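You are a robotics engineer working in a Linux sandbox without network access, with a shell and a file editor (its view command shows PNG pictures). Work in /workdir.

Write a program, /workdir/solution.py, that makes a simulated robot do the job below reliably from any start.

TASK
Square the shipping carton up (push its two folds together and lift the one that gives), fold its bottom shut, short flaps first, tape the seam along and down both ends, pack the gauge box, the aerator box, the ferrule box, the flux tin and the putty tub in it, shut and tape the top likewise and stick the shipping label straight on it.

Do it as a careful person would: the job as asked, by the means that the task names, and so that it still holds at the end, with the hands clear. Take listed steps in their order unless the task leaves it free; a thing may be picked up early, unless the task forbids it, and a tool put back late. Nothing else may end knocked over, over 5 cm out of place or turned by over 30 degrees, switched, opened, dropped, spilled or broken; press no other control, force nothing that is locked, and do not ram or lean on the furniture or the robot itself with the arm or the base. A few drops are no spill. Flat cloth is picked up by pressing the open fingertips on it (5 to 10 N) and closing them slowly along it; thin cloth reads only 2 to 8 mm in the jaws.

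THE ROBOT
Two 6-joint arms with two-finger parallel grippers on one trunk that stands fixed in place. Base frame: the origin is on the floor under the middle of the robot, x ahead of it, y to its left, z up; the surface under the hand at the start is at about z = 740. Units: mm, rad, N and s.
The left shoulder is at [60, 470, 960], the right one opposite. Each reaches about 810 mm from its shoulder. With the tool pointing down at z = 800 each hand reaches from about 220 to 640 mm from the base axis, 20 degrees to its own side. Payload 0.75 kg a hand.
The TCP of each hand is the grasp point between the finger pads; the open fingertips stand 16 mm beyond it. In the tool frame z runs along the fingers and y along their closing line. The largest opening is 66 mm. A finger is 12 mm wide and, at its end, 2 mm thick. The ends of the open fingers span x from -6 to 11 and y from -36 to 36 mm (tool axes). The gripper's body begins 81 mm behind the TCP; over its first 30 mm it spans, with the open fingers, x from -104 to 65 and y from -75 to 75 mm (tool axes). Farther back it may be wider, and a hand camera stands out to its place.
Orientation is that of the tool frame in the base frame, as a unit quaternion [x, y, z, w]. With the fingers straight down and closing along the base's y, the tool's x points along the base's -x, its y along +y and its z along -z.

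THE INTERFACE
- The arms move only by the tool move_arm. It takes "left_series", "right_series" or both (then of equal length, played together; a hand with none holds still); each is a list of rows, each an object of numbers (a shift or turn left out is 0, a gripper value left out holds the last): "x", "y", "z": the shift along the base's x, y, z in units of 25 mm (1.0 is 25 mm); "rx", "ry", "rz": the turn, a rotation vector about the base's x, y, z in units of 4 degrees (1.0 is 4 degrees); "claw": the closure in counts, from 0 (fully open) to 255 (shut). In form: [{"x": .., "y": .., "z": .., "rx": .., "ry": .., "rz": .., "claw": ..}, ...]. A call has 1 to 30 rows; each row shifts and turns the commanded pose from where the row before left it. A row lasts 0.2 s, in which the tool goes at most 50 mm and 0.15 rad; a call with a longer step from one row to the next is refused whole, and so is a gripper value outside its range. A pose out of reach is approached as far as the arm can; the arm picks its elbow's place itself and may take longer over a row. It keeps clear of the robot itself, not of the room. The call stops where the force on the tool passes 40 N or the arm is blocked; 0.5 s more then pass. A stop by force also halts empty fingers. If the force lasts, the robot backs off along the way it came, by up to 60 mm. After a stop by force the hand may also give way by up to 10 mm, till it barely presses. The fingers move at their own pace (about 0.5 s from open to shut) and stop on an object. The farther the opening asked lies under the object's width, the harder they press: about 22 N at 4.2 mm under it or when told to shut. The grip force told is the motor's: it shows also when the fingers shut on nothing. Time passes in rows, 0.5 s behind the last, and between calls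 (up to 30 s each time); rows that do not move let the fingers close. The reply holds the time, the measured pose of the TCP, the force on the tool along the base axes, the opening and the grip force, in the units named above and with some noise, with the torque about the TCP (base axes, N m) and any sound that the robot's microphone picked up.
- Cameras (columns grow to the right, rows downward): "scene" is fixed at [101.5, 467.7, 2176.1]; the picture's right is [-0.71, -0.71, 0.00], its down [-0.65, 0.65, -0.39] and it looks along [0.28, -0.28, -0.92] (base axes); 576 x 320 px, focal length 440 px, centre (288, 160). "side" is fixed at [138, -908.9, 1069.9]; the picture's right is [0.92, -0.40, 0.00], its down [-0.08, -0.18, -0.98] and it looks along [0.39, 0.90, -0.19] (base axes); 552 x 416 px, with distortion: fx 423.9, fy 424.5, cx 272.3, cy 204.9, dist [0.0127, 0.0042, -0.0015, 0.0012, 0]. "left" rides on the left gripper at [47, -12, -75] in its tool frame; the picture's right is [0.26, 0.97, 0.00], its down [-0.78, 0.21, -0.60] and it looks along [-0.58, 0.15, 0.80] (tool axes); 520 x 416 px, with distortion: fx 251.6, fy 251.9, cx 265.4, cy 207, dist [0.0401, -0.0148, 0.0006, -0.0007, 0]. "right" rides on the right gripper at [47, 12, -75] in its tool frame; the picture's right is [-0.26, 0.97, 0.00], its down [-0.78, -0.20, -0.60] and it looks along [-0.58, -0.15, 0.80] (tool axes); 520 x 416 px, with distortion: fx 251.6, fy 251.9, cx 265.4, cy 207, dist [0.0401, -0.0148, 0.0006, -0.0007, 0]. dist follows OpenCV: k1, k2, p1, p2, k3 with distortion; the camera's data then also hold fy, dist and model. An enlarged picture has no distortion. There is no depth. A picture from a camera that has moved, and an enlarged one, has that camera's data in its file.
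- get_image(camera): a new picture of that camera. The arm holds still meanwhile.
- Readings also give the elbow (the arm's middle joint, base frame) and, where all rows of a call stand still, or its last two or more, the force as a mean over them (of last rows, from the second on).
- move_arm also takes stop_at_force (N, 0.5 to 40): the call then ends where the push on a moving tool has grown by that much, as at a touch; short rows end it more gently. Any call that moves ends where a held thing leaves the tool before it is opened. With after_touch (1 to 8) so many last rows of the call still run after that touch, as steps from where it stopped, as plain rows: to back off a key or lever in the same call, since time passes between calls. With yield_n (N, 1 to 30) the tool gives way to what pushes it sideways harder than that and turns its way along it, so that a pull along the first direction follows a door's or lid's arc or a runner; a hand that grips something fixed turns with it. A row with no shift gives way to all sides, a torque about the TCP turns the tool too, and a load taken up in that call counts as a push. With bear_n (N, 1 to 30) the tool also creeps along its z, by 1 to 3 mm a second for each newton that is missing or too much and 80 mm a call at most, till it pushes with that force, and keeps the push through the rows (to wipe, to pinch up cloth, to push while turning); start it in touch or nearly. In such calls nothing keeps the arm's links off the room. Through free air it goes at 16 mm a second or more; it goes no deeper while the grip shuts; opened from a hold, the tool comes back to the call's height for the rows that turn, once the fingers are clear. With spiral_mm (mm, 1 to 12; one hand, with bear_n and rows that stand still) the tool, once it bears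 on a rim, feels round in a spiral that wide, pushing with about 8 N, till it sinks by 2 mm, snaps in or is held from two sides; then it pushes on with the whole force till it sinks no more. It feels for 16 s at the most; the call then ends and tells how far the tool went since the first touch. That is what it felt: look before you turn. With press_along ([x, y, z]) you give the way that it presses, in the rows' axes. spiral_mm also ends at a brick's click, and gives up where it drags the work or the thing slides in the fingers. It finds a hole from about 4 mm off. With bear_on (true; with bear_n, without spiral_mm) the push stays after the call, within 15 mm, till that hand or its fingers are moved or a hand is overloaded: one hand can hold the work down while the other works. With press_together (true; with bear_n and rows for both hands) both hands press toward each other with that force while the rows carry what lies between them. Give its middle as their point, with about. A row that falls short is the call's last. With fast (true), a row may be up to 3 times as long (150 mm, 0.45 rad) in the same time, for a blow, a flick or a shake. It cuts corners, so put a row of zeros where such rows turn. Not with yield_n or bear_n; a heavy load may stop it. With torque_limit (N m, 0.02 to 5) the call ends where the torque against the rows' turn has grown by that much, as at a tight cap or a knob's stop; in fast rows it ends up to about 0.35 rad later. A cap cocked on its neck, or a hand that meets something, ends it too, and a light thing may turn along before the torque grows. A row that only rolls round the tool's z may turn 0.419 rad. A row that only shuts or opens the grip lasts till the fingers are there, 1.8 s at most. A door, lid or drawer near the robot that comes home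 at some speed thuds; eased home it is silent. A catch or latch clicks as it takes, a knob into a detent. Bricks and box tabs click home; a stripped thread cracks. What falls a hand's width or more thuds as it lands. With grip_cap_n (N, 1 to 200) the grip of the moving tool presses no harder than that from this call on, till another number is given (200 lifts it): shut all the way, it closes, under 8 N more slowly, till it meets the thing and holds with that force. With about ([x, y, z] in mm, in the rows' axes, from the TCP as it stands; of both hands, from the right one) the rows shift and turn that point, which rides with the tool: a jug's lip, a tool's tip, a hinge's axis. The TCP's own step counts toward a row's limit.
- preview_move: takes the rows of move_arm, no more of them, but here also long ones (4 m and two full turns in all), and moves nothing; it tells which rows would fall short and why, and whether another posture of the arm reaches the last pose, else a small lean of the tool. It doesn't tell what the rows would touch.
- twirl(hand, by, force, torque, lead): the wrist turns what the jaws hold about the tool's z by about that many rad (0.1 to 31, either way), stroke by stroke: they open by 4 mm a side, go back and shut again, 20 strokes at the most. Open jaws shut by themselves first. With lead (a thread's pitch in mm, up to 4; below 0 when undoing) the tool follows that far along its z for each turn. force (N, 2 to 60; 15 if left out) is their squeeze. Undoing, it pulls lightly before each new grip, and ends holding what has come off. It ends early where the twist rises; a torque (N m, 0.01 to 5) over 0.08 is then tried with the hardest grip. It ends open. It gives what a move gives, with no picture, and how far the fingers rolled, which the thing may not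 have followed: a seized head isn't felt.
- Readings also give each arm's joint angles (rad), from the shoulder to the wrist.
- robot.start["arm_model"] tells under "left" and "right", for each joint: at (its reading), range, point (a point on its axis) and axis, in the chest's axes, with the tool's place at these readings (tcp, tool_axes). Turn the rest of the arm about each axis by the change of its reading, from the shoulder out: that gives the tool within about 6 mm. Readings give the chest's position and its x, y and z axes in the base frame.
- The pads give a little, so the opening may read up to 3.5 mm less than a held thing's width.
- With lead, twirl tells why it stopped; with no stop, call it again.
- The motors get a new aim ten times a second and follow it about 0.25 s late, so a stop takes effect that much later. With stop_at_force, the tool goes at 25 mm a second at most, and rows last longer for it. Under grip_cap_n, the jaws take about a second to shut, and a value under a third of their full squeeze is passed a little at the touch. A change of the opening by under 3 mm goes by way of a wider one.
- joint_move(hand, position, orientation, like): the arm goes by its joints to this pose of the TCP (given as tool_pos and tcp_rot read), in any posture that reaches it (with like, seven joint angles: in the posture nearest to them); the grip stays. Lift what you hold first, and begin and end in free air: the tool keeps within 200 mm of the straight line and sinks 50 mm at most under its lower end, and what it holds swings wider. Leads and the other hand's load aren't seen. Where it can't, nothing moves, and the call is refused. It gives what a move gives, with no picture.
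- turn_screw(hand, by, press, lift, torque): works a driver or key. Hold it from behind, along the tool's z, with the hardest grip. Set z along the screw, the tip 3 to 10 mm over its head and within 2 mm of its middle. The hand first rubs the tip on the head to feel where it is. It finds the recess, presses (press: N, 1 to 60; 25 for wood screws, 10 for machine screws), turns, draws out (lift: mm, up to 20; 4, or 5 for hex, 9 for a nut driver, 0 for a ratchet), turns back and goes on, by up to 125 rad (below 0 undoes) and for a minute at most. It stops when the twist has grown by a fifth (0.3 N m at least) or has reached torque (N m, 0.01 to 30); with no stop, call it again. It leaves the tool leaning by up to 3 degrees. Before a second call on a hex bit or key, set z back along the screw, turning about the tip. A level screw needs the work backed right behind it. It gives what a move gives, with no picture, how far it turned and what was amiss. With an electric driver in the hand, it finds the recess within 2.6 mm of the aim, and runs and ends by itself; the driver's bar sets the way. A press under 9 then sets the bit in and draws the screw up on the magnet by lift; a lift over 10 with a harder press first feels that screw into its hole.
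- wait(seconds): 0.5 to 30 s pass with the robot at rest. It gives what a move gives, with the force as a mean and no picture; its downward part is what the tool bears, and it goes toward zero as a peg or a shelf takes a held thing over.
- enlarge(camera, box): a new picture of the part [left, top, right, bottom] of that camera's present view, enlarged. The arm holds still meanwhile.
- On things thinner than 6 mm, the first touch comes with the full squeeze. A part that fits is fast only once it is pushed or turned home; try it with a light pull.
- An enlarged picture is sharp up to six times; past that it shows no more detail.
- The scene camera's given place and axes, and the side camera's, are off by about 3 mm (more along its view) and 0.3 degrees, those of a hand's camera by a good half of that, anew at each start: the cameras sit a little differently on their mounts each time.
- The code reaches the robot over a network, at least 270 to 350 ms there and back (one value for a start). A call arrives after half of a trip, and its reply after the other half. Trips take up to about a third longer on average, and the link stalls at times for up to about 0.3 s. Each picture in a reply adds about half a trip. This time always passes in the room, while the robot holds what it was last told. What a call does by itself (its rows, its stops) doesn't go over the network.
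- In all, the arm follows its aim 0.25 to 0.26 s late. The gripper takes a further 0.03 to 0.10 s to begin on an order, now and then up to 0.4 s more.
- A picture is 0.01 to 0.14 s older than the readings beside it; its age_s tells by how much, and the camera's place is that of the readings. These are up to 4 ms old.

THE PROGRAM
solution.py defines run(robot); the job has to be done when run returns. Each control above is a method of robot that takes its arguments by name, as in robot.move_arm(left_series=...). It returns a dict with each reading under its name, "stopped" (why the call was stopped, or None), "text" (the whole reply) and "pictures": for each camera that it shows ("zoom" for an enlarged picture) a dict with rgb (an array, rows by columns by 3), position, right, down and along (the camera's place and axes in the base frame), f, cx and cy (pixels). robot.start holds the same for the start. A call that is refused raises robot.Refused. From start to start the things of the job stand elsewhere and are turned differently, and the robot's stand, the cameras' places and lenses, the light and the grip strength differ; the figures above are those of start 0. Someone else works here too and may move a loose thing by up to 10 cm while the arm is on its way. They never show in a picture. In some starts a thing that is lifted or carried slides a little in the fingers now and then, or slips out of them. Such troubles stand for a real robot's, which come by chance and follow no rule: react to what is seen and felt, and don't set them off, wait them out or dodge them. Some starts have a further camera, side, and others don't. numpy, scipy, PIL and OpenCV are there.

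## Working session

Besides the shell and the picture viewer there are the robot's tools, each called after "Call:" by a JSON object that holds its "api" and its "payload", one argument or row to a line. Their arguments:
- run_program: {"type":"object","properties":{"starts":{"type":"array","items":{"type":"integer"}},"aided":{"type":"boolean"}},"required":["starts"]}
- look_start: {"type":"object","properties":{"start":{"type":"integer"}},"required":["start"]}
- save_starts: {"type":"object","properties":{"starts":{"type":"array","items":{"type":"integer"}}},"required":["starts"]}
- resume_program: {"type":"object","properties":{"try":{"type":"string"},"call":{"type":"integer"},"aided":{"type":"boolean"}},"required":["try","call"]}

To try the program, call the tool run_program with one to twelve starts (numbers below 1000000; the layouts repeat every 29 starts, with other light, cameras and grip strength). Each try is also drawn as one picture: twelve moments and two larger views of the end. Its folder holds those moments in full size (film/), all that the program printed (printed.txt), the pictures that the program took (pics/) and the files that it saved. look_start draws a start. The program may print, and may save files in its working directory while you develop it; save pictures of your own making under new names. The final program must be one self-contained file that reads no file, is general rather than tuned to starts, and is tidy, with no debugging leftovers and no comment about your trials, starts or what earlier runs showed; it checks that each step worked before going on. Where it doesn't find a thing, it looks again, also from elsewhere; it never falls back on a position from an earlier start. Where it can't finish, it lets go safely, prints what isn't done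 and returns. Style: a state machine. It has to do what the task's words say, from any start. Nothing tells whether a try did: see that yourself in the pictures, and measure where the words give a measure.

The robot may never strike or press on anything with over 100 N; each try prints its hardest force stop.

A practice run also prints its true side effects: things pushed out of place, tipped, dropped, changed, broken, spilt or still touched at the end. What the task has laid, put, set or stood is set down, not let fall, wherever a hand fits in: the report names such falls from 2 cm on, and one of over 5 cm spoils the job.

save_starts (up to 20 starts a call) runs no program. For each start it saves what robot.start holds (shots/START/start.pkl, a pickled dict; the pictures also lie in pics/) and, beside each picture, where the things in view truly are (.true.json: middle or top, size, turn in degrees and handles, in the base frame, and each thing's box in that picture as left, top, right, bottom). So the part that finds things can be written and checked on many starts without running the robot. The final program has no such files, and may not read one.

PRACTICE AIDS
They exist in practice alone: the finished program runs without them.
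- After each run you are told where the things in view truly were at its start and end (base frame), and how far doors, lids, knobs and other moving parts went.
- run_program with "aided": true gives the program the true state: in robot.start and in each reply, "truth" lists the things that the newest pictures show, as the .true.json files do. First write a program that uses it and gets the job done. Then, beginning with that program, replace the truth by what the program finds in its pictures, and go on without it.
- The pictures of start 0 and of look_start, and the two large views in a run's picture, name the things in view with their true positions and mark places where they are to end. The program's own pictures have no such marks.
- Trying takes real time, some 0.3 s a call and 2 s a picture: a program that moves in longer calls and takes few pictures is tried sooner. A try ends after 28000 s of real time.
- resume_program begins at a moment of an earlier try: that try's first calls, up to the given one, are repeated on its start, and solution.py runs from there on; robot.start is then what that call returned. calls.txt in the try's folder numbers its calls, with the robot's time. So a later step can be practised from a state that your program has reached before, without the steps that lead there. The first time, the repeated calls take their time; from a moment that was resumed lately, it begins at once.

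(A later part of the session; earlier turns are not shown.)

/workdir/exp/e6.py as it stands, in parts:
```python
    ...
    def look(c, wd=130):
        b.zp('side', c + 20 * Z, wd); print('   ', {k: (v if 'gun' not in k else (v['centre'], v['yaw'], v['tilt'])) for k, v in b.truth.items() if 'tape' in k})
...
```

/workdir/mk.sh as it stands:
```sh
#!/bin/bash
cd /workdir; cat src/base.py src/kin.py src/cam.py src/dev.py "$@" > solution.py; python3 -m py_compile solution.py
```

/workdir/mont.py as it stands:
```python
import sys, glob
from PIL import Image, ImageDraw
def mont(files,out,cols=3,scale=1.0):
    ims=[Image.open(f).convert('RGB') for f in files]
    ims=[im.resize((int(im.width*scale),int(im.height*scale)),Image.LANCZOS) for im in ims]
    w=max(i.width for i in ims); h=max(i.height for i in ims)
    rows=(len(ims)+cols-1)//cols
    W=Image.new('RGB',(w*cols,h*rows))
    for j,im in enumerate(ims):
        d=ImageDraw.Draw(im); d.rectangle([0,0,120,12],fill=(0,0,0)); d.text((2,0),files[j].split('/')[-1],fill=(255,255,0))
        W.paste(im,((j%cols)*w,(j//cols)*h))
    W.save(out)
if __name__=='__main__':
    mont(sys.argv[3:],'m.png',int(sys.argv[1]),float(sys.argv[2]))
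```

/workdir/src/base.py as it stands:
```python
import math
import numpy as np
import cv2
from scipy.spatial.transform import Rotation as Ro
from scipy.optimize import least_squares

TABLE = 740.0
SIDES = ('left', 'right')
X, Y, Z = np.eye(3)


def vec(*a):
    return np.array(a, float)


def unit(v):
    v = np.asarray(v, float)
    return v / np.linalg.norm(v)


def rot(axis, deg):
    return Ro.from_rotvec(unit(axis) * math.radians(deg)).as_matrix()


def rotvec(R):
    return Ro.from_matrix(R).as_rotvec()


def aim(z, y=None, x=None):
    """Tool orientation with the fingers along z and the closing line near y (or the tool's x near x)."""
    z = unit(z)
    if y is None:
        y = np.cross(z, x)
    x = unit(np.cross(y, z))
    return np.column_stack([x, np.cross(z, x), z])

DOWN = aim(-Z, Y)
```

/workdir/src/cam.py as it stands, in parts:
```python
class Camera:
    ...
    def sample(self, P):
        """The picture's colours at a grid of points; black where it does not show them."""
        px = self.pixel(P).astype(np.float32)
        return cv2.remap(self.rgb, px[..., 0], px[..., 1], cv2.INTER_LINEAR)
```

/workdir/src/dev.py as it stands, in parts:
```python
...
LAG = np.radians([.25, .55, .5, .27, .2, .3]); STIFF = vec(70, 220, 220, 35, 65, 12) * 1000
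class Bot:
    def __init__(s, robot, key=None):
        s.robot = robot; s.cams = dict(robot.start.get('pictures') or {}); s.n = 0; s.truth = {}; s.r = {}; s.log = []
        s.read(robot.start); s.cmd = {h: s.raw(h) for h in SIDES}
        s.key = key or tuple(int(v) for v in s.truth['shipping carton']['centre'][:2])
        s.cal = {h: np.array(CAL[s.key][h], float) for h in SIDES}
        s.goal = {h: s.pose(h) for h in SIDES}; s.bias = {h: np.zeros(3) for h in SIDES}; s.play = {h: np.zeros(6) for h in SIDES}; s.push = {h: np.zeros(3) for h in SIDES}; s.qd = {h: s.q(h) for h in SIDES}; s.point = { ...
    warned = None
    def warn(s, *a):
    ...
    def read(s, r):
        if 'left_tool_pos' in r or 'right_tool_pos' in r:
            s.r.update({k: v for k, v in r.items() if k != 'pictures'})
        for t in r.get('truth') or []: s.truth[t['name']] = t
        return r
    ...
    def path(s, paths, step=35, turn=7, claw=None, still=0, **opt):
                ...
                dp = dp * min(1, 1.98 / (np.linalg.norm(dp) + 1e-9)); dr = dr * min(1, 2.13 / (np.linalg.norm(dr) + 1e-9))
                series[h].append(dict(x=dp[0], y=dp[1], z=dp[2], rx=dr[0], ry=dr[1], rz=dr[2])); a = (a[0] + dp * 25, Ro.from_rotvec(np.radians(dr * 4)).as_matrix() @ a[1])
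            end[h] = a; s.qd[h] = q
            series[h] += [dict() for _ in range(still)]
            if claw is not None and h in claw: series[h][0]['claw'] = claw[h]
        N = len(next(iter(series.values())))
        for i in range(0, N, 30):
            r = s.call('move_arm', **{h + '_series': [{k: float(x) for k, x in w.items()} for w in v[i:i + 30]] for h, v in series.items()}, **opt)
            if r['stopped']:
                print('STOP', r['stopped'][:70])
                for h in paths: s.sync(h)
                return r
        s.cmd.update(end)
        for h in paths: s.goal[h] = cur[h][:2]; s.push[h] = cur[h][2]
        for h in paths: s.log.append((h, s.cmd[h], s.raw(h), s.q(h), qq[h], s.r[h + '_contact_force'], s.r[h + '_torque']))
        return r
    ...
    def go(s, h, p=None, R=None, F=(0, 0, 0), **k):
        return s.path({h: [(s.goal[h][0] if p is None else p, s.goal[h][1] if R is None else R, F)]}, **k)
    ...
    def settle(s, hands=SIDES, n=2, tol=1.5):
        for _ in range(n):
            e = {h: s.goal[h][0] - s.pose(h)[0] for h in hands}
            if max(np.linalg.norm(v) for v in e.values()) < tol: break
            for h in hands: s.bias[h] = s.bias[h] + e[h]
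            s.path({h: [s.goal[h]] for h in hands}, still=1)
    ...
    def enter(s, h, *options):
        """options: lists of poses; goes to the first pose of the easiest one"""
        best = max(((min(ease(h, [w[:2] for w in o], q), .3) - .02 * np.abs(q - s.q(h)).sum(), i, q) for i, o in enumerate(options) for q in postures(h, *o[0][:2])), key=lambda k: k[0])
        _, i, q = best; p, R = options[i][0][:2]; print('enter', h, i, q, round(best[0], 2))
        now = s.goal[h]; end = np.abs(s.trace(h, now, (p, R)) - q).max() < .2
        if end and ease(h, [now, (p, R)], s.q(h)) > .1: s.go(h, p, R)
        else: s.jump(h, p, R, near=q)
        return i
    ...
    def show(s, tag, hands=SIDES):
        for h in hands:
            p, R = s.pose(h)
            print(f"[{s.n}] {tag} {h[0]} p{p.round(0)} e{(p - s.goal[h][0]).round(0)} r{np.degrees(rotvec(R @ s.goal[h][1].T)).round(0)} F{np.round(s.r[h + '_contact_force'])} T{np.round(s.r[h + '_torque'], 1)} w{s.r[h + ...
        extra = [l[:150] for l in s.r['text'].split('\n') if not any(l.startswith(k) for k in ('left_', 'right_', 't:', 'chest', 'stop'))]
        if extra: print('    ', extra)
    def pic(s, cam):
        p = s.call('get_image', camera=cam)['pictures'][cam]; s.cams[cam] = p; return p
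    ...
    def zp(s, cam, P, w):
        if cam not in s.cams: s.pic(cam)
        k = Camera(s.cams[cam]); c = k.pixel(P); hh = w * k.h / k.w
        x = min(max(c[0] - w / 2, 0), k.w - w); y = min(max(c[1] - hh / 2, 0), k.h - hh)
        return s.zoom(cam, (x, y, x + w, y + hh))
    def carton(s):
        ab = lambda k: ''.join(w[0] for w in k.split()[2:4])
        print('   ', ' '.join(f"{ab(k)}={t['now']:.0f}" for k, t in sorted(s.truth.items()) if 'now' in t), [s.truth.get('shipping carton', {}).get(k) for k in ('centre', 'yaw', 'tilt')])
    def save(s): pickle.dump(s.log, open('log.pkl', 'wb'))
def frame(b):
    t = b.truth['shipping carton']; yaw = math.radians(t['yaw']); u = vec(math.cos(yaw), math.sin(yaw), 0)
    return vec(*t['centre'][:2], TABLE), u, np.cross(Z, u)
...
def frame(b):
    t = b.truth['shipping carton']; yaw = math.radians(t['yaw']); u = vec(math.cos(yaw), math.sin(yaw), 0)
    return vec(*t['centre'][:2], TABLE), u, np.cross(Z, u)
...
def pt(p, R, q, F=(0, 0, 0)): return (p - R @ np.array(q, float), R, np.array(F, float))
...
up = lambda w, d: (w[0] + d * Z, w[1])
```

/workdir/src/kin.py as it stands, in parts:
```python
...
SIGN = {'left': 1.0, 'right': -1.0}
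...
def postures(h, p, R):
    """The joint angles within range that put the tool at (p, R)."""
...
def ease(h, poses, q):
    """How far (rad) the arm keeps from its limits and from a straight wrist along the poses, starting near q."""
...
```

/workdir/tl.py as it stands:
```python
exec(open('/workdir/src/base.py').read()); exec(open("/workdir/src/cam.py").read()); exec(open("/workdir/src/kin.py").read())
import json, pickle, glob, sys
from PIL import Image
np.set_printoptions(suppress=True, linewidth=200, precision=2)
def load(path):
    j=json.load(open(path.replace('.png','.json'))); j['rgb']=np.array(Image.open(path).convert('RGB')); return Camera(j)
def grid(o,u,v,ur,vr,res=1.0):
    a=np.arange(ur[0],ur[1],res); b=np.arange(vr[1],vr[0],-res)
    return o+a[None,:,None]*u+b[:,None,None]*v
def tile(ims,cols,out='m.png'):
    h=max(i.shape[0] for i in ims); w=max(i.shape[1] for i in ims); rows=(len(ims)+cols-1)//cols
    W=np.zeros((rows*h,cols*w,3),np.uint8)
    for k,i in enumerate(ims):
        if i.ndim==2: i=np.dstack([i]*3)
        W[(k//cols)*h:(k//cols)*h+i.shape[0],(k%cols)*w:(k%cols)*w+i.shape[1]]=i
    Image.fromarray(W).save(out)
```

View /workdir/m1.png

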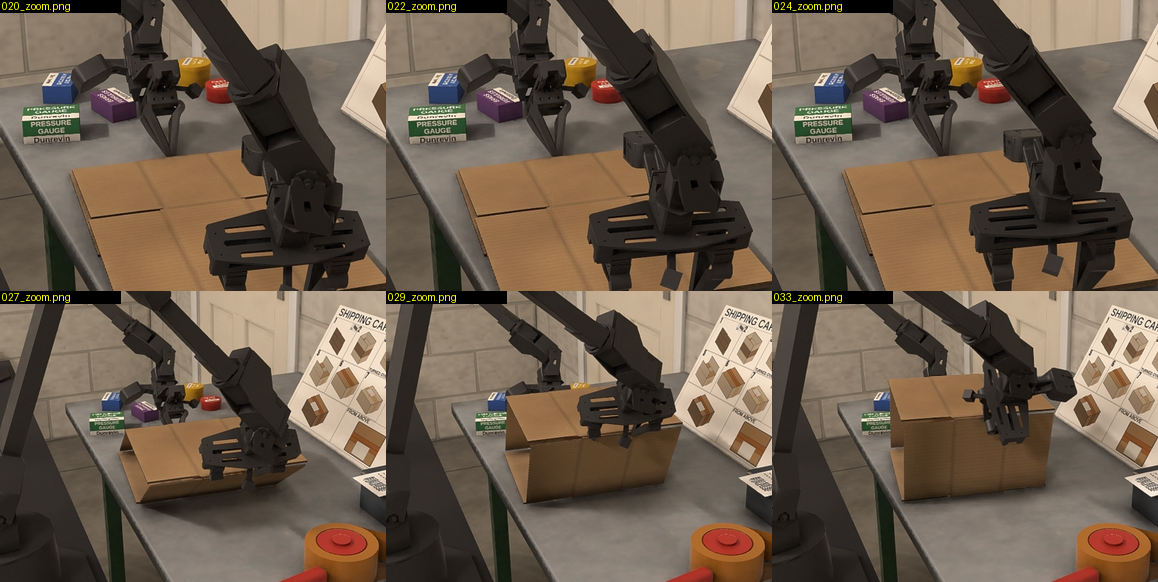

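View /workdir/m.png

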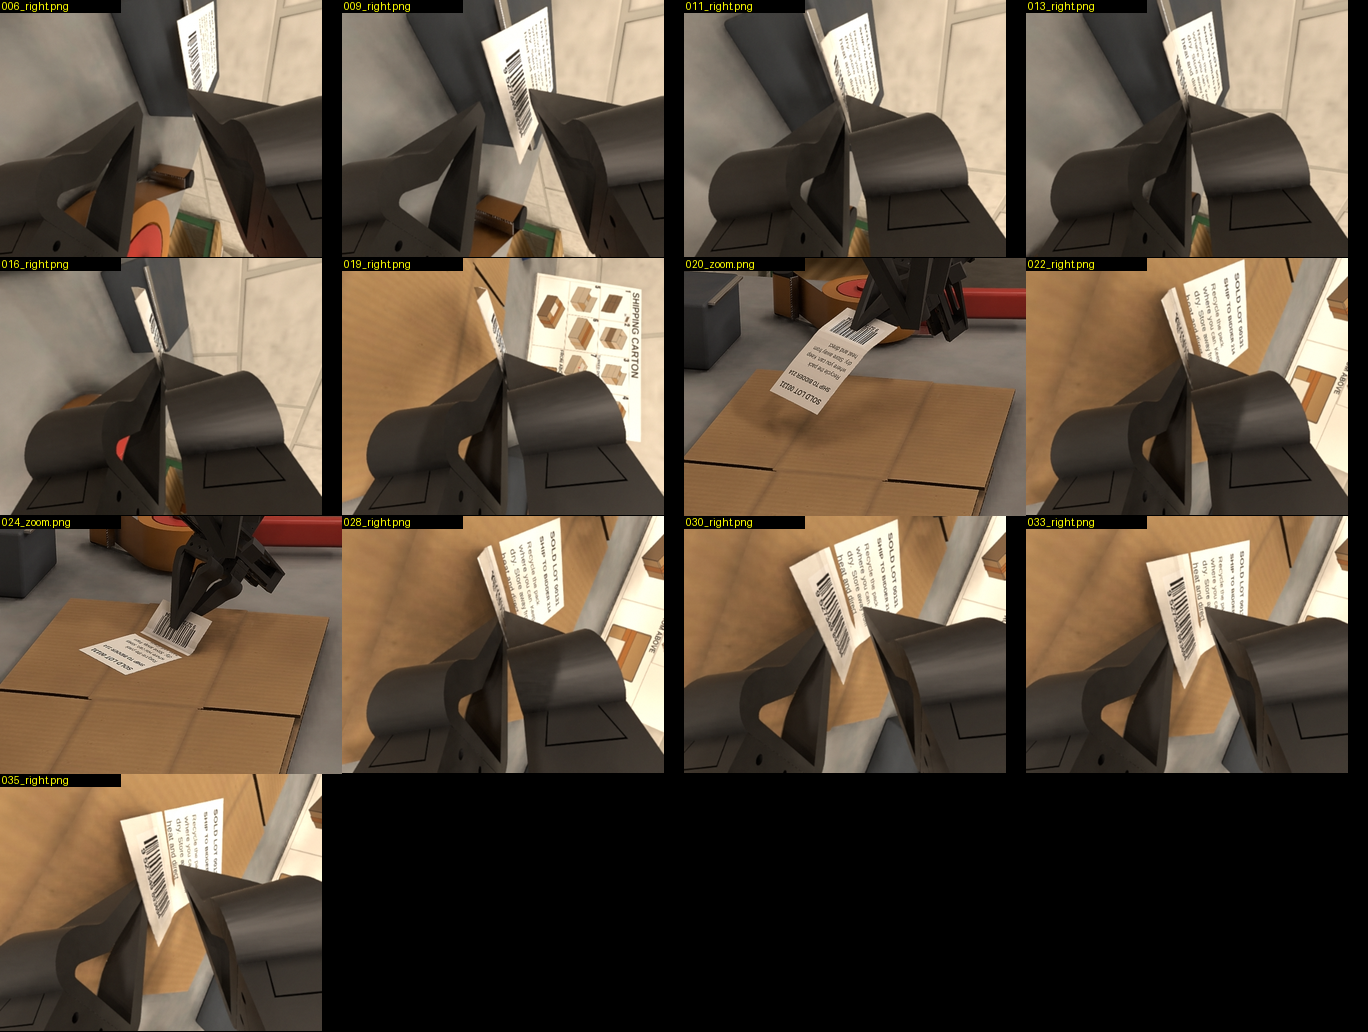

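```bash
cd /workdir
cat > t6.py <<'E'
from tl import *
ims=[]
for s in range(29):
    T={}
    for f in glob.glob(f'shots/{s}/pics/*.true.json'):
        for t in json.load(open(f))['things']: T[t['name']]=t
    cam=load(f'shots/{s}/pics/000_scene.png'); res=5
    G=grid(vec(0,0,745),-Y,X,(-600,600),(150,900),res); im=cam.sample(G).copy()
    px=lambda p:(int((600-p[1])/res),int((900-p[0])/res))
    for k,t in T.items():
        if any(w in k for w in('box','tin','tub')): cv2.circle(im,px(t['centre']),7,(0,255,0),1)
    cv2.drawMarker(im,px((400,0)),(255,0,0),cv2.MARKER_CROSS,8); cv2.putText(im,str(s),(2,12),0,.45,(255,255,0))
    ims.append(im)
tile(ims,6)
E
python3 t6.py
```

```text
(no output)
```

View /workdir/m.png

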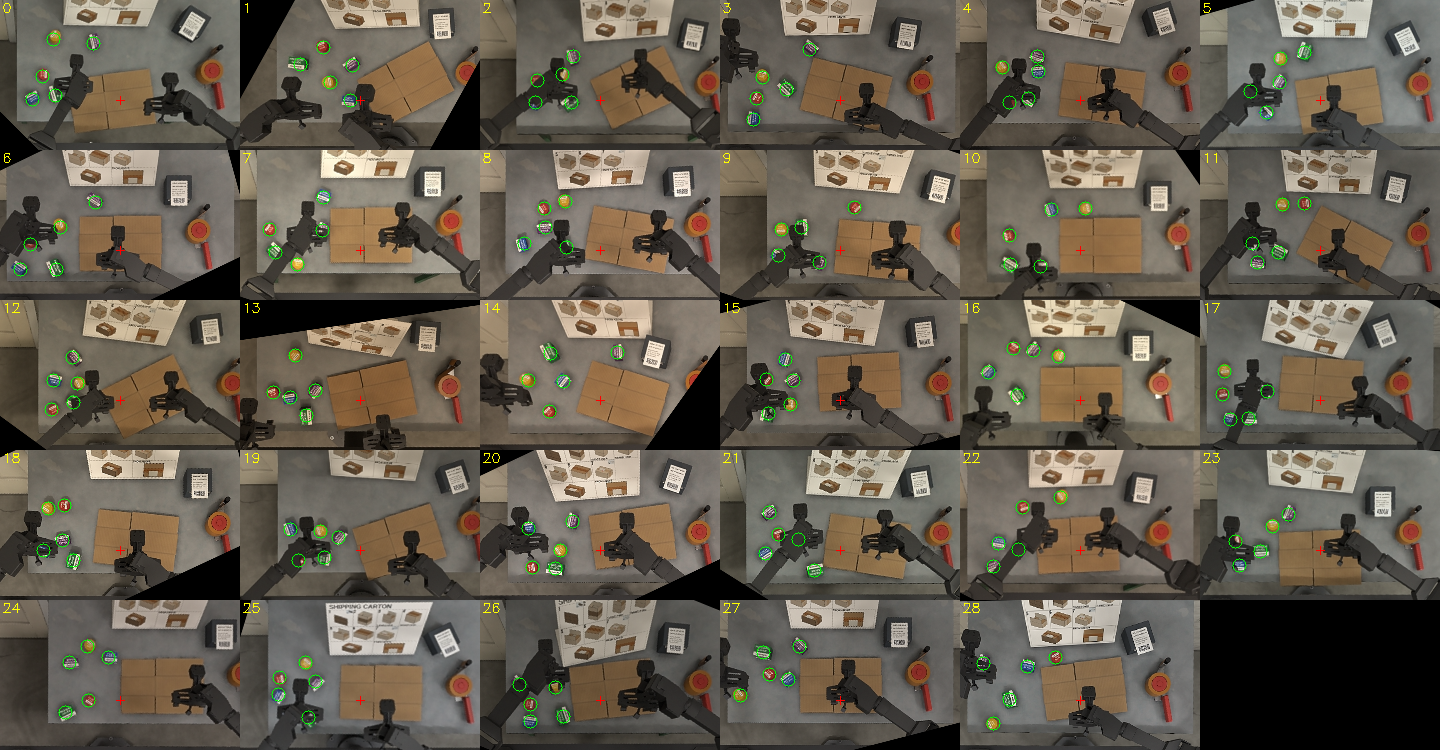

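```bash
cd /workdir; cat > t7.py <<'E'
from tl import *
sin = lambda a: math.sin(math.radians(a)); cos = lambda a: math.cos(math.radians(a))
def gunpose(c,t,phi,e=49):
    Gt=np.column_stack([vec(-sin(e),0,cos(e)),Y,vec(-cos(e),0,-sin(e))]); roller=Gt@vec(195,-33.5,2)
    w=np.cross(Z,t); gu=rot(w,-phi)@-Z; R=np.column_stack([gu,np.cross(w,gu),w])@Gt.T
    return c-R@roller,R
def path(c,t,H,pa):
    P=lambda s,z,phi:gunpose(vec(*c,H)+s*t+z*Z,t,phi)
    return [P(-150,-55,pa),P(-134,12,pa),P(0,12,(pa-50)/2),P(134,12,-52),P(134,-55,-52),P(140,-55,-15)]
for pa in (-30,0):
  for c in [(390,-40),(390,-100),(390,-160),(440,-100),(440,-160)]:
    row=[]
    for a in range(90,271,15):
        t=vec(cos(a),sin(a),0); e=[]
        for H in (841,926):
            W=path(c,t,H,pa); e.append(max([ease('right',W,q) for q in postures('right',*W[0])]+[-1]))
        row.append('%d:%.2f/%.2f'%(a,*e) if min(e)>-1 else '')
    print(pa,c,' '.join(row))
E
OMP_NUM_THREADS=1 python3 t7.py
```

```text
-30 (390, -40)     150:0.08/0.25    210:0.28/0.40    
-30 (390, -100)    135:0.27/0.37 150:-0.03/0.11     225:0.38/0.49   
-30 (390, -160)   120:0.34/0.31 135:0.15/0.29      225:0.41/0.31 240:0.38/0.16  
-30 (440, -100)    135:0.20/0.36     210:0.28/0.43    
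-30 (440, -160)   120:0.32/0.25 135:0.08/0.26     210:0.25/0.41 225:0.48/0.28   
0 (390, -40)             
0 (390, -100)             
0 (390, -160)             
0 (440, -100)             
0 (440, -160)             
```

```bash
cd /workdir; python3 - <<'E'
s=open('src/dev.py').read()
s=s.replace("""        s.read(robot.start); s.cmd""","""        s.marks = {}; s.mem = {}
        if RESUME:
            s.__dict__.update(pickle.load(open('/workdir/runs/%s/marks.pkl' % RESUME[0], 'rb'))[RESUME[1]]); s.cams = {}; return
        s.read(robot.start); s.cmd""")
s=s.replace("class Bot:","RESUME = None\nclass Bot:")
s=s.replace("""    def save(s): pickle.dump(s.log, open('log.pkl', 'wb'))""","""    def save(s): pickle.dump(s.log, open('log.pkl', 'wb')); pickle.dump(s.marks, open('marks.pkl', 'wb'))
    def mark(s, name):
        s.marks[name] = pickle.loads(pickle.dumps({k: v for k, v in s.__dict__.items() if k not in ('robot', 'cams', 'marks', 'log')})); print('MARK', name, s.n)""")
s=s.replace("if not any(l.startswith(k)","if 'joints allow' not in l and not any(l.startswith(k)")
s=s.replace("""            if r['stopped']:
                print('STOP', r['stopped'][:70])""","""            if r['stopped'] or 'out of reach' in r['text']:
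                print('STOP', (r['stopped'] or r['text'][r['text'].find('out of reach') - 11:])[:120])""")
s=s.replace("""        print('   ', ' '.join(f"{ab(k)}={t['now']:.0f}" for k, t in sorted(s.truth.items()) if 'now' in t),""","""        print('   ', ' '.join(f"{ab(k)}={t['now']:.0f}" for k, t in sorted(s.truth.items()) if 'now' in t and abs(t['now']) > .9 and ab(k) not in ('bw', 'rw')),""")
s+='''
def box(b):
    b.pic('scene'); L, R = (np.array(b.truth[f'shipping carton {k} wall']['centre']) for k in ('left', 'right'))
    u = unit((R - L) * vec(1, 1, 0)); b.carton(); return (L + R) / 2, u, np.cross(Z, u)
'''
open('src/dev.py','w').write(s)
E
cat > exp/sq.py <<'E'
def square(b, over=150, S=50):
    o, u, v = frame(b); look = lambda w=330: (b.zp('side', o + 45 * u + 70 * Z, w), b.carton())
    RL = aim(-Z * sin(50) + u * cos(50), x=v)
    stop = lambda shift, F=(0, 0, 0), up=0: pt(o + (shift - 121) * u + (4 + up) * Z, RL, (5, 0, 16), F)
    def fold(th, r=170): return o + (120 + S) * u + 4 * Z + r * (u * cos(th) + Z * sin(th))
    RR = lambda el: aim(-Z * sin(el) - u * cos(el), x=u)
    push = lambda th, el, F=(0, 0, 0), out=0: pt(fold(th) + (out + 4 * sin(th)) * u, RR(el), (-4, 0, 10), F)
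    def cradle(th, F=(0, 0, 0), back=0, psi=90, high=0):
        be = np.interp(th, [0, 60, 90, 150], [45, 45, 55, 75]); R = RR(be) @ rot(Z, psi)
        return pt(fold(th) + 3.5 * Z - 26 * u + high * Z - back * R[:, 2], R, (5, 20, 16), F)
    b.enter('left', [up(stop(-10), 150), stop(0), stop(S)]); b.enter('right', [up(push(2, 60, out=15), 150), push(2, 60), push(2, 82), push(70, 45), cradle(75), cradle(145)])
    b.path({'left': [stop(-10, up=20)], 'right': [up(push(2, 60, out=15), 20)]}, claw={'left': 255}); b.settle()
    b.path({'left': [stop(-10, -2 * Z)], 'right': [up(push(2, 60, out=15), 1)]}, step=8, still=1)
    b.go('left', *stop(S, -2 * Z + 3 * u), step=10); b.go('left', *stop(S, -18 * Z + 10 * u), step=10, still=1)
    b.go('right', *push(2, 60, -4 * u), step=5, still=1)
    b.path({'right': [push(th, el, -f * u) for f, th, el in ((12, 3, 62), (18, 4, 66), (18, 6, 72), (18, 8, 76), (16, 12, 76))]}, step=5, turn=2, still=1); b.show('pushed', ['right'])
    diag = lambda th, f: -f * unit((240 + 170 * cos(th)) * u + 170 * sin(th) * Z)
    b.path({'right': [push(t, np.interp(t, [12, 38], [76, 45]), diag(t, np.interp(t, [18, 38], [8, 2]))) for t in (18, 28, 38, 50, 62)]}, step=10, still=1); b.show('arc', ['right']); look(); b.mark('arc')
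    low = lambda psi: pt(fold(64, 160) + 4 * (u * sin(64) - Z * cos(64)), RR(45) @ rot(Z, psi), (5, -20, 16), diag(64, 2))
    b.path({'right': [low(0)]}, claw={'right': 100}, step=4, still=2)
    b.path({'right': [low(a) for a in (30, 60, 90)]}, turn=5); b.show('cradle', ['right']); look()
    b.path({'right': [cradle(72, high=8), cradle(76, -2 * u - 10 * Z)]}, step=5, still=1); b.show('top', ['right']); look()
    b.path({'left': [stop(S - 30, up=30), stop(-120, up=230)]}); b.show('alone', ['right']); look()
    F = lambda t: -8 * Z - u * np.interp(t, [76, 110], [3, 0])
    b.path({'right': [cradle(t, F(t)) for t in np.linspace(76, over, 9)[1:]]}, step=12, still=1); b.show(f'over{over}', ['right']); look()
    last = 97
    b.path({'right': [cradle(t, -6 * Z) for t in np.linspace(over, last, 7)[1:]]}, step=12, still=1); b.show('back', ['right'])
    b.go('right', *cradle(last, back=50), step=8); look(); b.mark('squared')
def grip(h, C, G, tilt, F=0, out=0, half=122):
    """hand on an end wall; G = (u, y, n): y the closing line, tilt about it"""
    u, y = G; sg = SIGN[h]; n = np.cross(u, y)
    R = aim(sg * u * cos(tilt) - n * sin(tilt), y=sg * y * MIRROR[h]); return pt(C - sg * (half + out) * u, R, (3, 0, 16), sg * F * u)
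MIRROR = {'left': 1, 'right': 1}
def upright(b, C1, a1):
    C, u, v = box(b); C = vec(C[0], C[1], 825); u1 = vec(cos(a1), sin(a1), 0); da = math.degrees(math.atan2(np.cross(u, u1)[2], u @ u1))
    def at(h, k, lift, tilt, F=0, out=0, move=0):
        Rz = rot(Z, da * move); uu = Rz @ u; return grip(h, C + move * (C1 - C) * vec(1, 1, 0) + lift * Z, (uu, Rz @ rot(u, -90 * k) @ v), tilt, F, out)
    for h in SIDES:
        opts = []
        for m in (1, -1):
            MIRROR[h] = m; opts.append([up(at(h, 0, 0, 30, out=30), 120), at(h, 0, 0, 30), at(h, .1, 50, 15, move=.2), at(h, .55, 100, 0, move=.6), at(h, 1, 51, 0, move=1)])
        MIRROR[h] = (1, -1)[b.enter(h, *opts)]
    both = lambda *a, **k: {h: [at(h, *a, **k)] for h in SIDES}
    b.path(both(0, 0, 30, out=20), claw={h: 90 for h in SIDES}); b.settle()
    b.path(both(0, 0, 30, F=8), step=6, still=1); b.show('press'); b.zp('side', C, 330)
    b.path({h: [at(h, .1, 50, 15, 8, move=.2), at(h, .3, 85, 5, 8, move=.4), at(h, .55, 100, 0, 8, move=.6)] for h in SIDES}, step=15, turn=5); b.show('mid'); b.zp('side', C1 + 900 * Z, 330); b.carton()
    b.path({h: [at(h, .8, 90, 0, 8, move=.8), at(h, 1, 70, 0, 8, move=1)] for h in SIDES}, step=15, turn=5); b.show('turned')
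    b.path(both(1, 50, 0, F=8, move=1), step=5, still=1); b.show('set'); b.zp('side', C1 + 900 * Z, 330); b.carton()
    b.path(both(1, 51, 0, out=30, move=1), step=10); b.mark('upright')
def short(b, angles):
    C, u, v = box(b); H = C[2] + 47; print(C, u); look = lambda: (b.zp('side', C + 50 * Z, 260), b.carton())
    def at(h, a, r=62, back=0):
        sg = SIGN[h]; i = sg * u; el = np.interp(a, [0, 60, 100, 150], [35, 45, 60, 82]); R = aim(i * cos(el) - Z * sin(el), x=-i * FL[h] * cos(el) - Z * FL[h] * 0 - i * 0 + np.cross(v, i * cos(el) - Z * sin(el)) * 0 - FL[h] * (i * sin(el) + Z * cos(el)))
        return pt(vec(C[0], C[1], H) - 118 * i + r * (Z * cos(a) + i * sin(a)) + 4 * (Z * sin(a) - i * cos(a)) - back * R[:, 2], R, (4, 0, 16))
    FL = {'left': -1, 'right': -1}
    for h in SIDES: b.enter(h, [at(h, 0, back=50), at(h, 0), at(h, 90), at(h, 150)])
    b.path({h: [at(h, 0, back=20)] for h in SIDES}, claw={h: 200 for h in SIDES}); b.settle(); last = 0
    for a in angles:
        b.path({h: [at(h, t) for t in np.linspace(last, a, 8)] for h in SIDES}, step=12, still=1); b.show(f'short{a}'); look()
        last = a - 65
        b.path({h: [at(h, t) for t in np.linspace(a, last, 6)] for h in SIDES}, step=12, still=1); look()
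    b.path({h: [at(h, last, back=120)] for h in SIDES}); look(); b.mark('short')
E
cat > exp/e8.py <<'E'
def run(robot):
    b = Bot(robot)
    try:
        square(b, 150 if b.key == (465, 8) else 140, 50); upright(b, vec(410, -130, 0), -55); short(b, (60, 100, 140))
    finally: b.save()
E
./mk.sh exp/sq.py exp/e8.py
```

```text
(no output)
```

Call:
{"api": "run_program", "payload": {
  "starts": [18,15],
  "aided": true
}}

```text
start 18: the program ran to its end; ended at 123 s after 58 calls; force stops 0; side effects: none; picture: runs/013_start18/film.png
truly, at the start (base frame, mm): shipping carton middle [465.0, 8.0, 742.0], turned -96.0 degrees; gauge box middle [347.0, 232.0, 758.0], turned -14.0 degrees; shipping carton inside top [420.0, 13.0, 828.0], turned -96.0 degrees; aerator box middle [398.0, 384.0, 755.0], turned -115.0 degrees; ferrule box middle [450.0, 286.0, 754.0], turned 101.0 degrees; flux tin middle [625.0, 279.0, 752.0], turned -6.0 degrees; putty tub middle [608.0, 358.0, 759.0], turned -124.0 degrees; shipping label middle [695.0, -375.0, 815.0], turned -90.0 degrees; shipping carton back bottom flap middle [353.0, -151.0, 752.0], turned to 0.0 degrees (shut 90.0, open 0.0); shipping carton right bottom flap middle [353.0, -186.0, 745.0], turned to -0.0 degrees (shut 90.0, open 0.0); shipping carton front bottom flap middle [371.0, 18.0, 742.0], turned to 0.0 degrees (shut 90.0, open 0.0); shipping carton left bottom flap middle [379.0, 53.0, 749.0], turned to 0.0 degrees (shut 90.0, open 0.0); shipping carton back wall middle [446.0, -161.0, 752.0], turned to 178.0 degrees (shut 90.0, open 0.0); shipping carton right wall middle [442.0, -196.0, 745.0], turned to 2.0 degrees (shut 90.0, open 0.0); shipping carton left wall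 middle [468.0, 43.0, 749.0], turned to 2.0 degrees (shut 90.0, open 0.0); shipping carton back top flap middle [539.0, -171.0, 752.0], turned to 0.0 degrees (shut 90.0, open 0.0)
truly, at the end (base frame, mm): shipping carton middle [462.0, 38.0, 742.0], turned -96.0 degrees; gauge box middle [347.0, 232.0, 758.0], turned -14.0 degrees; shipping carton inside top [418.0, 43.0, 828.0], turned -96.0 degrees; aerator box middle [398.0, 384.0, 755.0], turned -115.0 degrees; ferrule box middle [450.0, 280.0, 754.0], turned 102.0 degrees; flux tin middle [625.0, 279.0, 752.0], turned -6.0 degrees; putty tub middle [608.0, 358.0, 759.0], turned -124.0 degrees; shipping label middle [695.0, -375.0, 815.0], turned -90.0 degrees; shipping carton back wall middle [443.0, -131.0, 756.0], turned to 176.4 degrees (shut 90.0, open 0.0); shipping carton right wall middle [439.0, -166.0, 747.0], turned to 3.6 degrees (shut 90.0, open 0.0); shipping carton left wall middle [466.0, 73.0, 751.0], turned to 3.6 degrees (shut 90.0, open 0.0); shipping carton right bottom flap middle [350.0, -156.0, 747.0], turned to 0.3 degrees (shut 90.0, open 0.0); shipping carton back bottom flap middle [350.0, -120.0, 756.0], turned to 0.1 degrees (shut 90.0, open 0.0); shipping carton left top flap middle [556.0, 63.0, 751.0], turned to -0.2 degrees (shut 90.0, open 0.0); shipping carton right top flap middle [529.0, -176.0, 747.0], turned to -0.1 degrees (shut 90.0, open 0.0); shipping carton back top flap middle [536.0, -141.0, 756.0], turned to 0.1 degrees (shut 90.0, open 0.0)
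truly, parts that move: shipping carton back bottom flap turns from 90 (shut) to 0 (open) degrees: 0 at the start, 0 to 0.1 on the way, 0.1 at the end; shipping carton right bottom flap turns from 90 (shut) to 0 (open) degrees: -0 at the start, -0 to 0.4 on the way, 0.3 at the end; shipping carton front bottom flap turns from 90 (shut) to 0 (open) degrees: 0 at the start, 0 to 1.1 on the way, 0.8 at the end; shipping carton left bottom flap turns from 90 (shut) to 0 (open) degrees: 0 at the start, 0 to 0.1 on the way, 0.1 at the end; shipping carton back wall turns from 90 (shut) to 0 (open) degrees: 178 at the start, 100 to 178 on the way, 176.4 at the end; shipping carton right wall turns from 90 (shut) to 0 (open) degrees: 2 at the start, 2 to 80 on the way, 3.6 at the end; shipping carton left wall turns from 90 (shut) to 0 (open) degrees: 2 at the start, 2 to 80 on the way, 3.6 at the end; shipping carton back top flap turns from 90 (shut) to 0 (open) degrees: 0 at the start, 0 to 0.1 on the way, 0.1 at the end
 742.0], -96.0, 0]
[20] over150 r p[464. -23. 816.] e[ -3. -10. -27.] r[-2.  2. -0.] F[-10. -11.   2.] T[ 0.1 -0.1  0.1] w39.8
    lw=15 [[463.0, 39.0, 742.0], -96.0, 0]
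[22] back r p[ 451. -143.  901.] e[ -4.  -3. -18.] r[-1.  2.  0.] F[ 8.  5. -3.] T[-0.1 -0.1 -0.1] w39.8
    lw=14 [[462.0, 39.0, 742.0], -96.0, 0]
MARK squared 24
    lw=14 [[462.0, 39.0, 742.0], -96.0, 0]
enter left 0 [ 0.39  0.51  1.53 -1.96 -1.12  1.26] 0.25
enter right 1 [0.24 0.24 2.   1.32 0.99 1.07] 0.07
[31] press l p[451.  66. 844.] e[-18. -24.   8.] r[-0.  2. -2.] F[-8.  4.  3.] T[ 0.  -0.1 -0.2] w42.5
[31] press r p[ 432. -166.  839.] e[-6. 14.  9.] r[-0.  0.  1.] F[-4. -3.  2.] T[ 0.  -0.1  0.2] w43.0
[33] mid l p[381.  27. 933.] e[-5. -9.  6.] r[ 1.  1. -1.] F[ 6. -4. -6.] T[ 0.1 -0.1 -0. ] w42.5
[33] mid r p[ 459. -206.  926.] e[-10.  21.   3.] r[-2.  1.  3.] F[-8. -1.  3.] T[ 0.  -0.1 -0.1] w43.0
    lw=14 [[462.0, 39.0, 742.0], -96.0, 0]
[35] turned l p[338. -17. 905.] e[ 5. -1. 10.] r[1. 0. 1.] F[-2.  6.  4.] T[ 0.2  0.  -0.1] w42.5
[35] turned r p[ 479. -225.  898.] e[-8. 20.  3.] r[-2.  1.  4.] F[-11.  -2.   3.] T[ 0.1 -0.1 -0.2] w43.0
[36] set l p[339. -17. 885.] e[ 6. -2. 10.] r[0. 1. 1.] F[-3.  5.  4.] T[0.2 0.  0. ] w42.5
[36] set r p[ 478. -225.  878.] e[-9. 20.  3.] r[-2.  1.  4.] F[-10.  -3.   4.] T[0.1 0.1 0.1] w43.0
    lw=14 [[462.0, 39.0, 742.0], -96.0, 0]
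MARK upright 38
    lw=14 [[462.0, 39.0, 742.0], -96.0, 0]
[453.5 -43.5 764. ] [-0.11 -0.99 -0.  ]
enter left 0 [0.38 0.56 1.57 1.13 1.06 1.21] 0.12
enter right 0 [0.24 0.31 2.02 1.29 0.93 1.02] 0.2
[45] short60 l p[466.  40. 855.] e[4. 3. 1.] r[ 1.  1. -0.] F[-10.   6.   2.] T[-0.1  0.  -0.1] w14.4
[45] short60 r p[ 444. -126.  851.] e[-1. -2. -3.] r[-1.  1.  0.] F[-5. -5.  1.] T[0.1 0.1 0.1] w14.0
    lw=14 [[462.0, 39.0, 742.0], -96.0, 0]
    lw=14 [[462.0, 39.0, 742.0], -96.0, 0]
[49] short100 l p[465.  28. 817.] e[4. 4. 1.] r[1. 1. 0.] F[-9.  8.  1.] T[-0.1  0.  -0.1] w14.4
[49] short100 r p[ 443. -111.  814.] e[-3. -1. -2.] r[-1.  1.  0.] F[-7. -6.  2.] T[ 0.1 -0.   0. ] w14.0
    lw=14 [[462.0, 39.0, 742.0], -96.0, 0]
    lw=14 [[462.0, 39.0, 742.0], -96.0, 0]
[53] short140 l p[466.  43. 783.] e[3. 5. 2.] r[1. 1. 0.] F[-10.   9.   1.] T[-0.1 -0.  -0.1] w14.4
[53] short140 r p[ 442. -127.  779.] e[-3. -2. -2.] r[-1.  1.  0.] F[-8. -6.  2.] T[ 0.1 -0.1  0. ] w14.0
    lw=4 [[462.0, 38.0, 742.0], -96.0, 0]
    lw=4 [[462.0, 38.0, 742.0], -96.0, 0]
    lw=4 [[462.0, 38.0, 742.0], -96.0, 0]
MARK short 58

start 15: the program ran to its end; ended at 119 s after 58 calls; force stops 0; side effects: none; picture: runs/013_start15/film.png
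truly, at the start (base frame, mm): shipping carton middle [488.0, -7.0, 742.0], turned -87.0 degrees; gauge box middle [335.0, 358.0, 758.0], turned 168.0 degrees; shipping carton inside top [443.0, -10.0, 828.0], turned -87.0 degrees; aerator box middle [601.0, 275.0, 755.0], turned -17.0 degrees; ferrule box middle [498.0, 234.0, 754.0], turned 122.0 degrees; flux tin middle [503.0, 367.0, 752.0], turned -37.0 degrees; putty tub middle [379.0, 246.0, 759.0], turned 8.0 degrees; shipping label middle [698.0, -391.0, 815.0], turned -83.0 degrees; shipping carton front bottom flap middle [394.0, -12.0, 742.0], turned to 0.0 degrees (shut 90.0, open 0.0); shipping carton left bottom flap middle [396.0, 23.0, 749.0], turned to 0.0 degrees (shut 90.0, open 0.0); shipping carton back bottom flap middle [402.0, -182.0, 752.0], turned to 0.0 degrees (shut 90.0, open 0.0); shipping carton left wall middle [486.0, 28.0, 749.0], turned to 2.0 degrees (shut 90.0, open 0.0); shipping carton right bottom flap middle [408.0, -217.0, 745.0], turned to -0.0 degrees (shut 90.0, open 0.0); shipping carton back wall middle [496.0, -177.0, 752.0], turned to 178.0 degrees (shut 90.0, open 0.0); shipping carton right wall middle [498.0, -212.0, 745.0], turned to 2.0 degrees (shut 90.0, open 0.0); shipping carton left top flap middle [576.0, 32.0, 749.0], turned to 0.0 degrees (shut 90.0, open 0.0)
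truly, at the end (base frame, mm): shipping carton middle [350.0, -126.0, 876.0], turned -81.0 degrees; gauge box middle [335.0, 358.0, 758.0], turned 168.0 degrees; shipping carton inside top [436.0, -113.0, 921.0], turned -81.0 degrees; aerator box middle [601.0, 275.0, 755.0], turned -17.0 degrees; ferrule box middle [503.0, 172.0, 754.0], turned 122.0 degrees; flux tin middle [503.0, 367.0, 752.0], turned -37.0 degrees; putty tub middle [379.0, 246.0, 759.0], turned 8.0 degrees; shipping label middle [698.0, -391.0, 815.0], turned -83.0 degrees; shipping carton left bottom flap middle [423.0, -36.0, 934.0], turned to 76.0 degrees (shut 90.0, open 0.0); shipping carton right bottom flap middle [449.0, -193.0, 934.0], turned to 75.7 degrees (shut 90.0, open 0.0); shipping carton left wall middle [418.0, 6.0, 876.0], turned to 89.0 degrees (shut 90.0, open 0.0); shipping carton right wall middle [455.0, -235.0, 876.0], turned to 89.0 degrees (shut 90.0, open 0.0); shipping carton front bottom flap middle [351.0, -126.0, 970.0], turned to 0.7 degrees (shut 90.0, open 0.0); shipping carton back bottom flap middle [522.0, -103.0, 970.0], turned to -0.1 degrees (shut 90.0, open 0.0); shipping carton back wall middle [522.0, -103.0, 876.0], turned to 91.0 degrees (shut 90.0, open 0.0); shipping carton left top flap middle [418.0, 6.0, 787.0], turned to 0.0 degrees (shut 90.0, open 0.0)
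truly, parts that move: shipping carton front bottom flap turns from 90 (shut) to 0 (open) degrees: 0 at the start, 0 to 0.7 on the way, 0.7 at the end; shipping carton left bottom flap turns from 90 (shut) to 0 (open) degrees: 0 at the start, 0 to 137.9 on the way, 76 at the end; shipping carton back bottom flap turns from 90 (shut) to 0 (open) degrees: 0 at the start, -0.1 to 0 on the way, -0.1 at the end; shipping carton left wall turns from 90 (shut) to 0 (open) degrees: 2 at the start, 2 to 121.7 on the way, 89 at the end; shipping carton right bottom flap turns from 90 (shut) to 0 (open) degrees: -0 at the start, -0 to 139.4 on the way, 75.7 at the end; shipping carton back wall turns from 90 (shut) to 0 (open) degrees: 178 at the start, 45 to 178 on the way, 91 at the end; shipping carton right wall turns from 90 (shut) to 0 (open) degrees: 2 at the start, 2 to 135 on the way, 89 at the end; shipping carton left top flap turns from 90 (shut) to 0 (open) degrees: 0 at the start, 0 to 0 on the way, 0 at the end
[499.0, -36.0, 742.0], -88.0, 0]
[22] back r p[ 498. -153.  907.] e[ -3.   2. -12.] r[-2.  1.  0.] F[8. 6. 4.] T[0.  0.1 0. ] w40.6
    lw=83 [[483.0, -65.0, 742.0], -88.0, 0]
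MARK squared 24
    lw=83 [[483.0, -65.0, 742.0], -88.0, 0]
enter left 0 [ 0.47  0.49  1.56 -1.88 -0.92  1.33] 0.25
enter right 1 [0.12 0.45 1.66 1.14 1.25 1.12] 0.07
[31] press l p[475.  59. 834.] e[-4.  1. -1.] r[ 6. -0.  1.] F[-11.  20.   5.] T[ 0.   0.  -0.2] w43.3
[31] press r p[ 494. -218.  836.] e[ 4. -6.  6.] r[-1.  1. -1.] F[ -4. -15.  -1.] T[-0.1  0.   0.6] w42.7
[33] mid l p[381.  10. 922.] e[ -9. -10.  -5.] r[ 5.  3. -4.] F[ 6. -5. -8.] T[-0.1 -0.2 -0.1] w43.0
[33] mid r p[ 480. -214.  929.] e[-9. 23.  6.] r[-0.  1.  3.] F[-10.   0.   3.] T[-0.1 -0.1 -0. ] w43.2
    lw=121 [[366.0, -132.0, 914.0], -95.0, 101]
[35] turned l p[340. -20. 903.] e[ 7. -5.  8.] r[ 1.  1. -4.] F[-3.  8.  7.] T[ 0.2 -0.2 -0. ] w43.8
[35] turned r p[ 478. -225.  902.] e[-8. 20.  7.] r[0. 2. 3.] F[-11.  -5.   4.] T[ 0.1 -0.1 -0.2] w42.8
[36] set l p[336. -21. 877.] e[ 3. -6.  2.] r[ 2.  2. -5.] F[-2.  6.  6.] T[0.1 0.  0. ] w43.1
[36] set r p[ 477. -223.  880.] e[-9. 21.  5.] r[-0.  2.  3.] F[-11.  -3.   4.] T[0.1 0.1 0. ] w42.8
    lw=120 [[354.0, -156.0, 876.0], -86.0, 90]
MARK upright 38
    lw=97 [[349.0, -137.0, 876.0], -81.0, 90]
[ 432.5 -113.5  876. ] [ 0.15 -0.99  0.  ]
enter left 0 [0.65 0.22 1.71 1.05 0.71 1.72] 0.09
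enter right 0 [0.04 0.28 1.62 0.96 1.47 1.24] 0.22
[45] short60 l p[435. -26. 971.] e[14.  8.  5.] r[1. 1. 1.] F[-8. 12.  2.] T[-0.  -0.1  0. ] w13.7
[45] short60 r p[ 449. -204.  973.] e[  5. -11.   7.] r[-0.  0. -1.] F[-3. -6.  6.] T[0.1 0.1 0.1] w13.9
    lb=54 lw=91 rb=48 [[353.0, -127.0, 876.0], -82.0, 90]
    lb=27 lw=89 rb=23 [[348.0, -125.0, 876.0], -81.0, 90]
[49] short100 l p[433. -42. 933.] e[10.  5.  5.] r[1. 1. 0.] F[-8. 11.  2.] T[-0.1 -0.1 -0. ] w13.6
[49] short100 r p[ 447. -185.  933.] e[ 4. -4.  5.] r[-0.  0. -0.] F[-6. -4.  4.] T[ 0.1 -0.2 -0. ] w14.0
    lb=98 lw=89 rb=98 [[351.0, -126.0, 876.0], -81.0, 90]
    lb=52 lw=89 rb=52 [[348.0, -126.0, 876.0], -81.0, 90]
[53] short140 l p[424. -33. 899.] e[ 4. -1.  6.] r[ 0.  1. -0.] F[-7.  9.  1.] T[-0.2 -0.1 -0.1] w13.7
[53] short140 r p[ 443. -195.  897.] e[-2. -1.  4.] r[-0.  1.  0.] F[-7. -2.  3.] T[ 0.2 -0.1  0. ] w13.9
    lb=138 lw=89 rb=139 [[350.0, -126.0, 876.0], -81.0, 90]
    lb=81 lw=89 rb=76 [[350.0, -126.0, 876.0], -81.0, 90]
    lb=76 lw=89 rb=76 [[350.0, -126.0, 876.0], -81.0, 90]
MARK short 58
```

```bash
cd /workdir; head -16 runs/013_start18/printed.txt | cut -c1-150;  head -18 runs/013_start15/printed.txt | cut -c1-150; python3 mont.py 4 0.6 $(ls runs/013_start15/pics/*zoom.png | head -16) 
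```

```text
enter left 0 [ 0.42  0.52  1.51 -2.35 -1.03 -0.08] 0.17
enter right 0 [ 0.05  0.16  2.    0.63  0.99 -1.77] 0.18
[10] pushed r p[ 428. -337.  787.] e[-1. -4. -1.] r[ 1.  3. -0.] F[ -4. -22.  -4.] T[-0.2 -0.1  0.3] w65.7
[11] arc r p[ 441. -257.  903.] e[ 4. -3.  4.] r[1. 2. 0.] F[-2. -6.  4.] T[0.1 0.4 0.1] w65.9
    lw=64 [[457.0, -44.0, 742.0], -96.0, 0]
MARK arc 12
[14] cradle r p[ 441. -229.  907.] e[-4.  3. -5.] r[0. 1. 0.] F[-8. -3.  1.] T[0.1 0.  0.1] w39.9
    fb=1 lw=76 [[468.0, -46.0, 748.0], -91.0, 2]
[16] top r p[ 442. -207.  892.] e[ -6.  -5. -20.] r[-1.  2.  1.] F[-7. -6.  2.] T[ 0.1 -0.1  0. ] w39.8
    fb=1 lw=80 [[462.0, -45.0, 753.0], -94.0, 4]
[18] alone r p[ 440. -204.  892.] e[ -8.  -1. -20.] r[-1.  2.  1.] F[-6. -4.  1.] T[-0.  -0.1  0.1] w39.8
     ['heard: thud']
    fb=1 lw=22 [[462.0, 35.0, 742.0], -96.0, 0]
[20] over150 r p[464. -23. 816.] e[ -3. -10. -27.] r[-2.  2. -0.] F[-10. -11.   2.] T[ 0.1 -0.1  0.1] w39.8
    lw=15 [[463.0, 39.0, 742.0], -96.0, 0]
[22] back r p[ 451. -143.  901.] e[ -4.  -3. -18.] r[-1.  2.  0.] F[ 8.  5. -3.] T[-0.1 -0.1 -0.1] w39.8
enter left 0 [ 0.47  0.48  1.57 -2.33 -0.88  0.06] 0.18
enter right 0 [ 0.    0.43  1.57  0.56  1.22 -1.84] 0.15
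STOP stopped in row 9 (right hand): the arm was blocked; the commanded pose is now the measured one
[10] pushed r p[ 506. -356.  764.] e[0. 0. 0.] r[0. 0. 0.] F[ 0. -0.  1.] T[-0.2 -0.  -0. ] w66.0
[11] arc r p[ 505. -279.  894.] e[ 3. -9. -5.] r[ 0.  1. -1.] F[-1. -6. -2.] T[-0.2  0.   0.3] w66.0
    lw=56 [[492.0, -52.0, 742.0], -87.0, 0]
MARK arc 12
[14] cradle r p[ 505. -247.  904.] e[-1.  0. -7.] r[-1.  1.  0.] F[-8. -3.  2.] T[-0.1 -0.1  0.1] w39.7
    lw=73 [[494.0, -53.0, 743.0], -86.0, 0]
[16] top r p[ 508. -222.  910.] e[ 4. -5. -2.] r[-1.  0. -0.] F[-6. -6. 16.] T[0.5 0.1 0.2] w41.5
    lw=82 [[495.0, -53.0, 742.0], -86.0, 0]
[18] alone r p[ 508. -221.  911.] e[ 4. -4. -1.] r[-1.  0. -0.] F[-5. -5. 17.] T[0.4 0.1 0.2] w41.5
    lw=82 [[495.0, -53.0, 742.0], -86.0, 0]
[20] over140 r p[508. -59. 873.] e[ 13. -15.   7.] r[-1. -1. -1.] F[ -9. -13.  19.] T[ 0.6 -0.   0.2] w39.9
    lw=82 [[499.0, -36.0, 742.0], -88.0, 0]
[22] back r p[ 498. -153.  907.] e[ -3.   2. -12.] r[-2.  1.  0.] F[8. 6. 4.] T[0.  0.1 0. ] w40.6
    lw=83 [[483.0, -65.0, 742.0], -88.0, 0]
MARK squared 24
```

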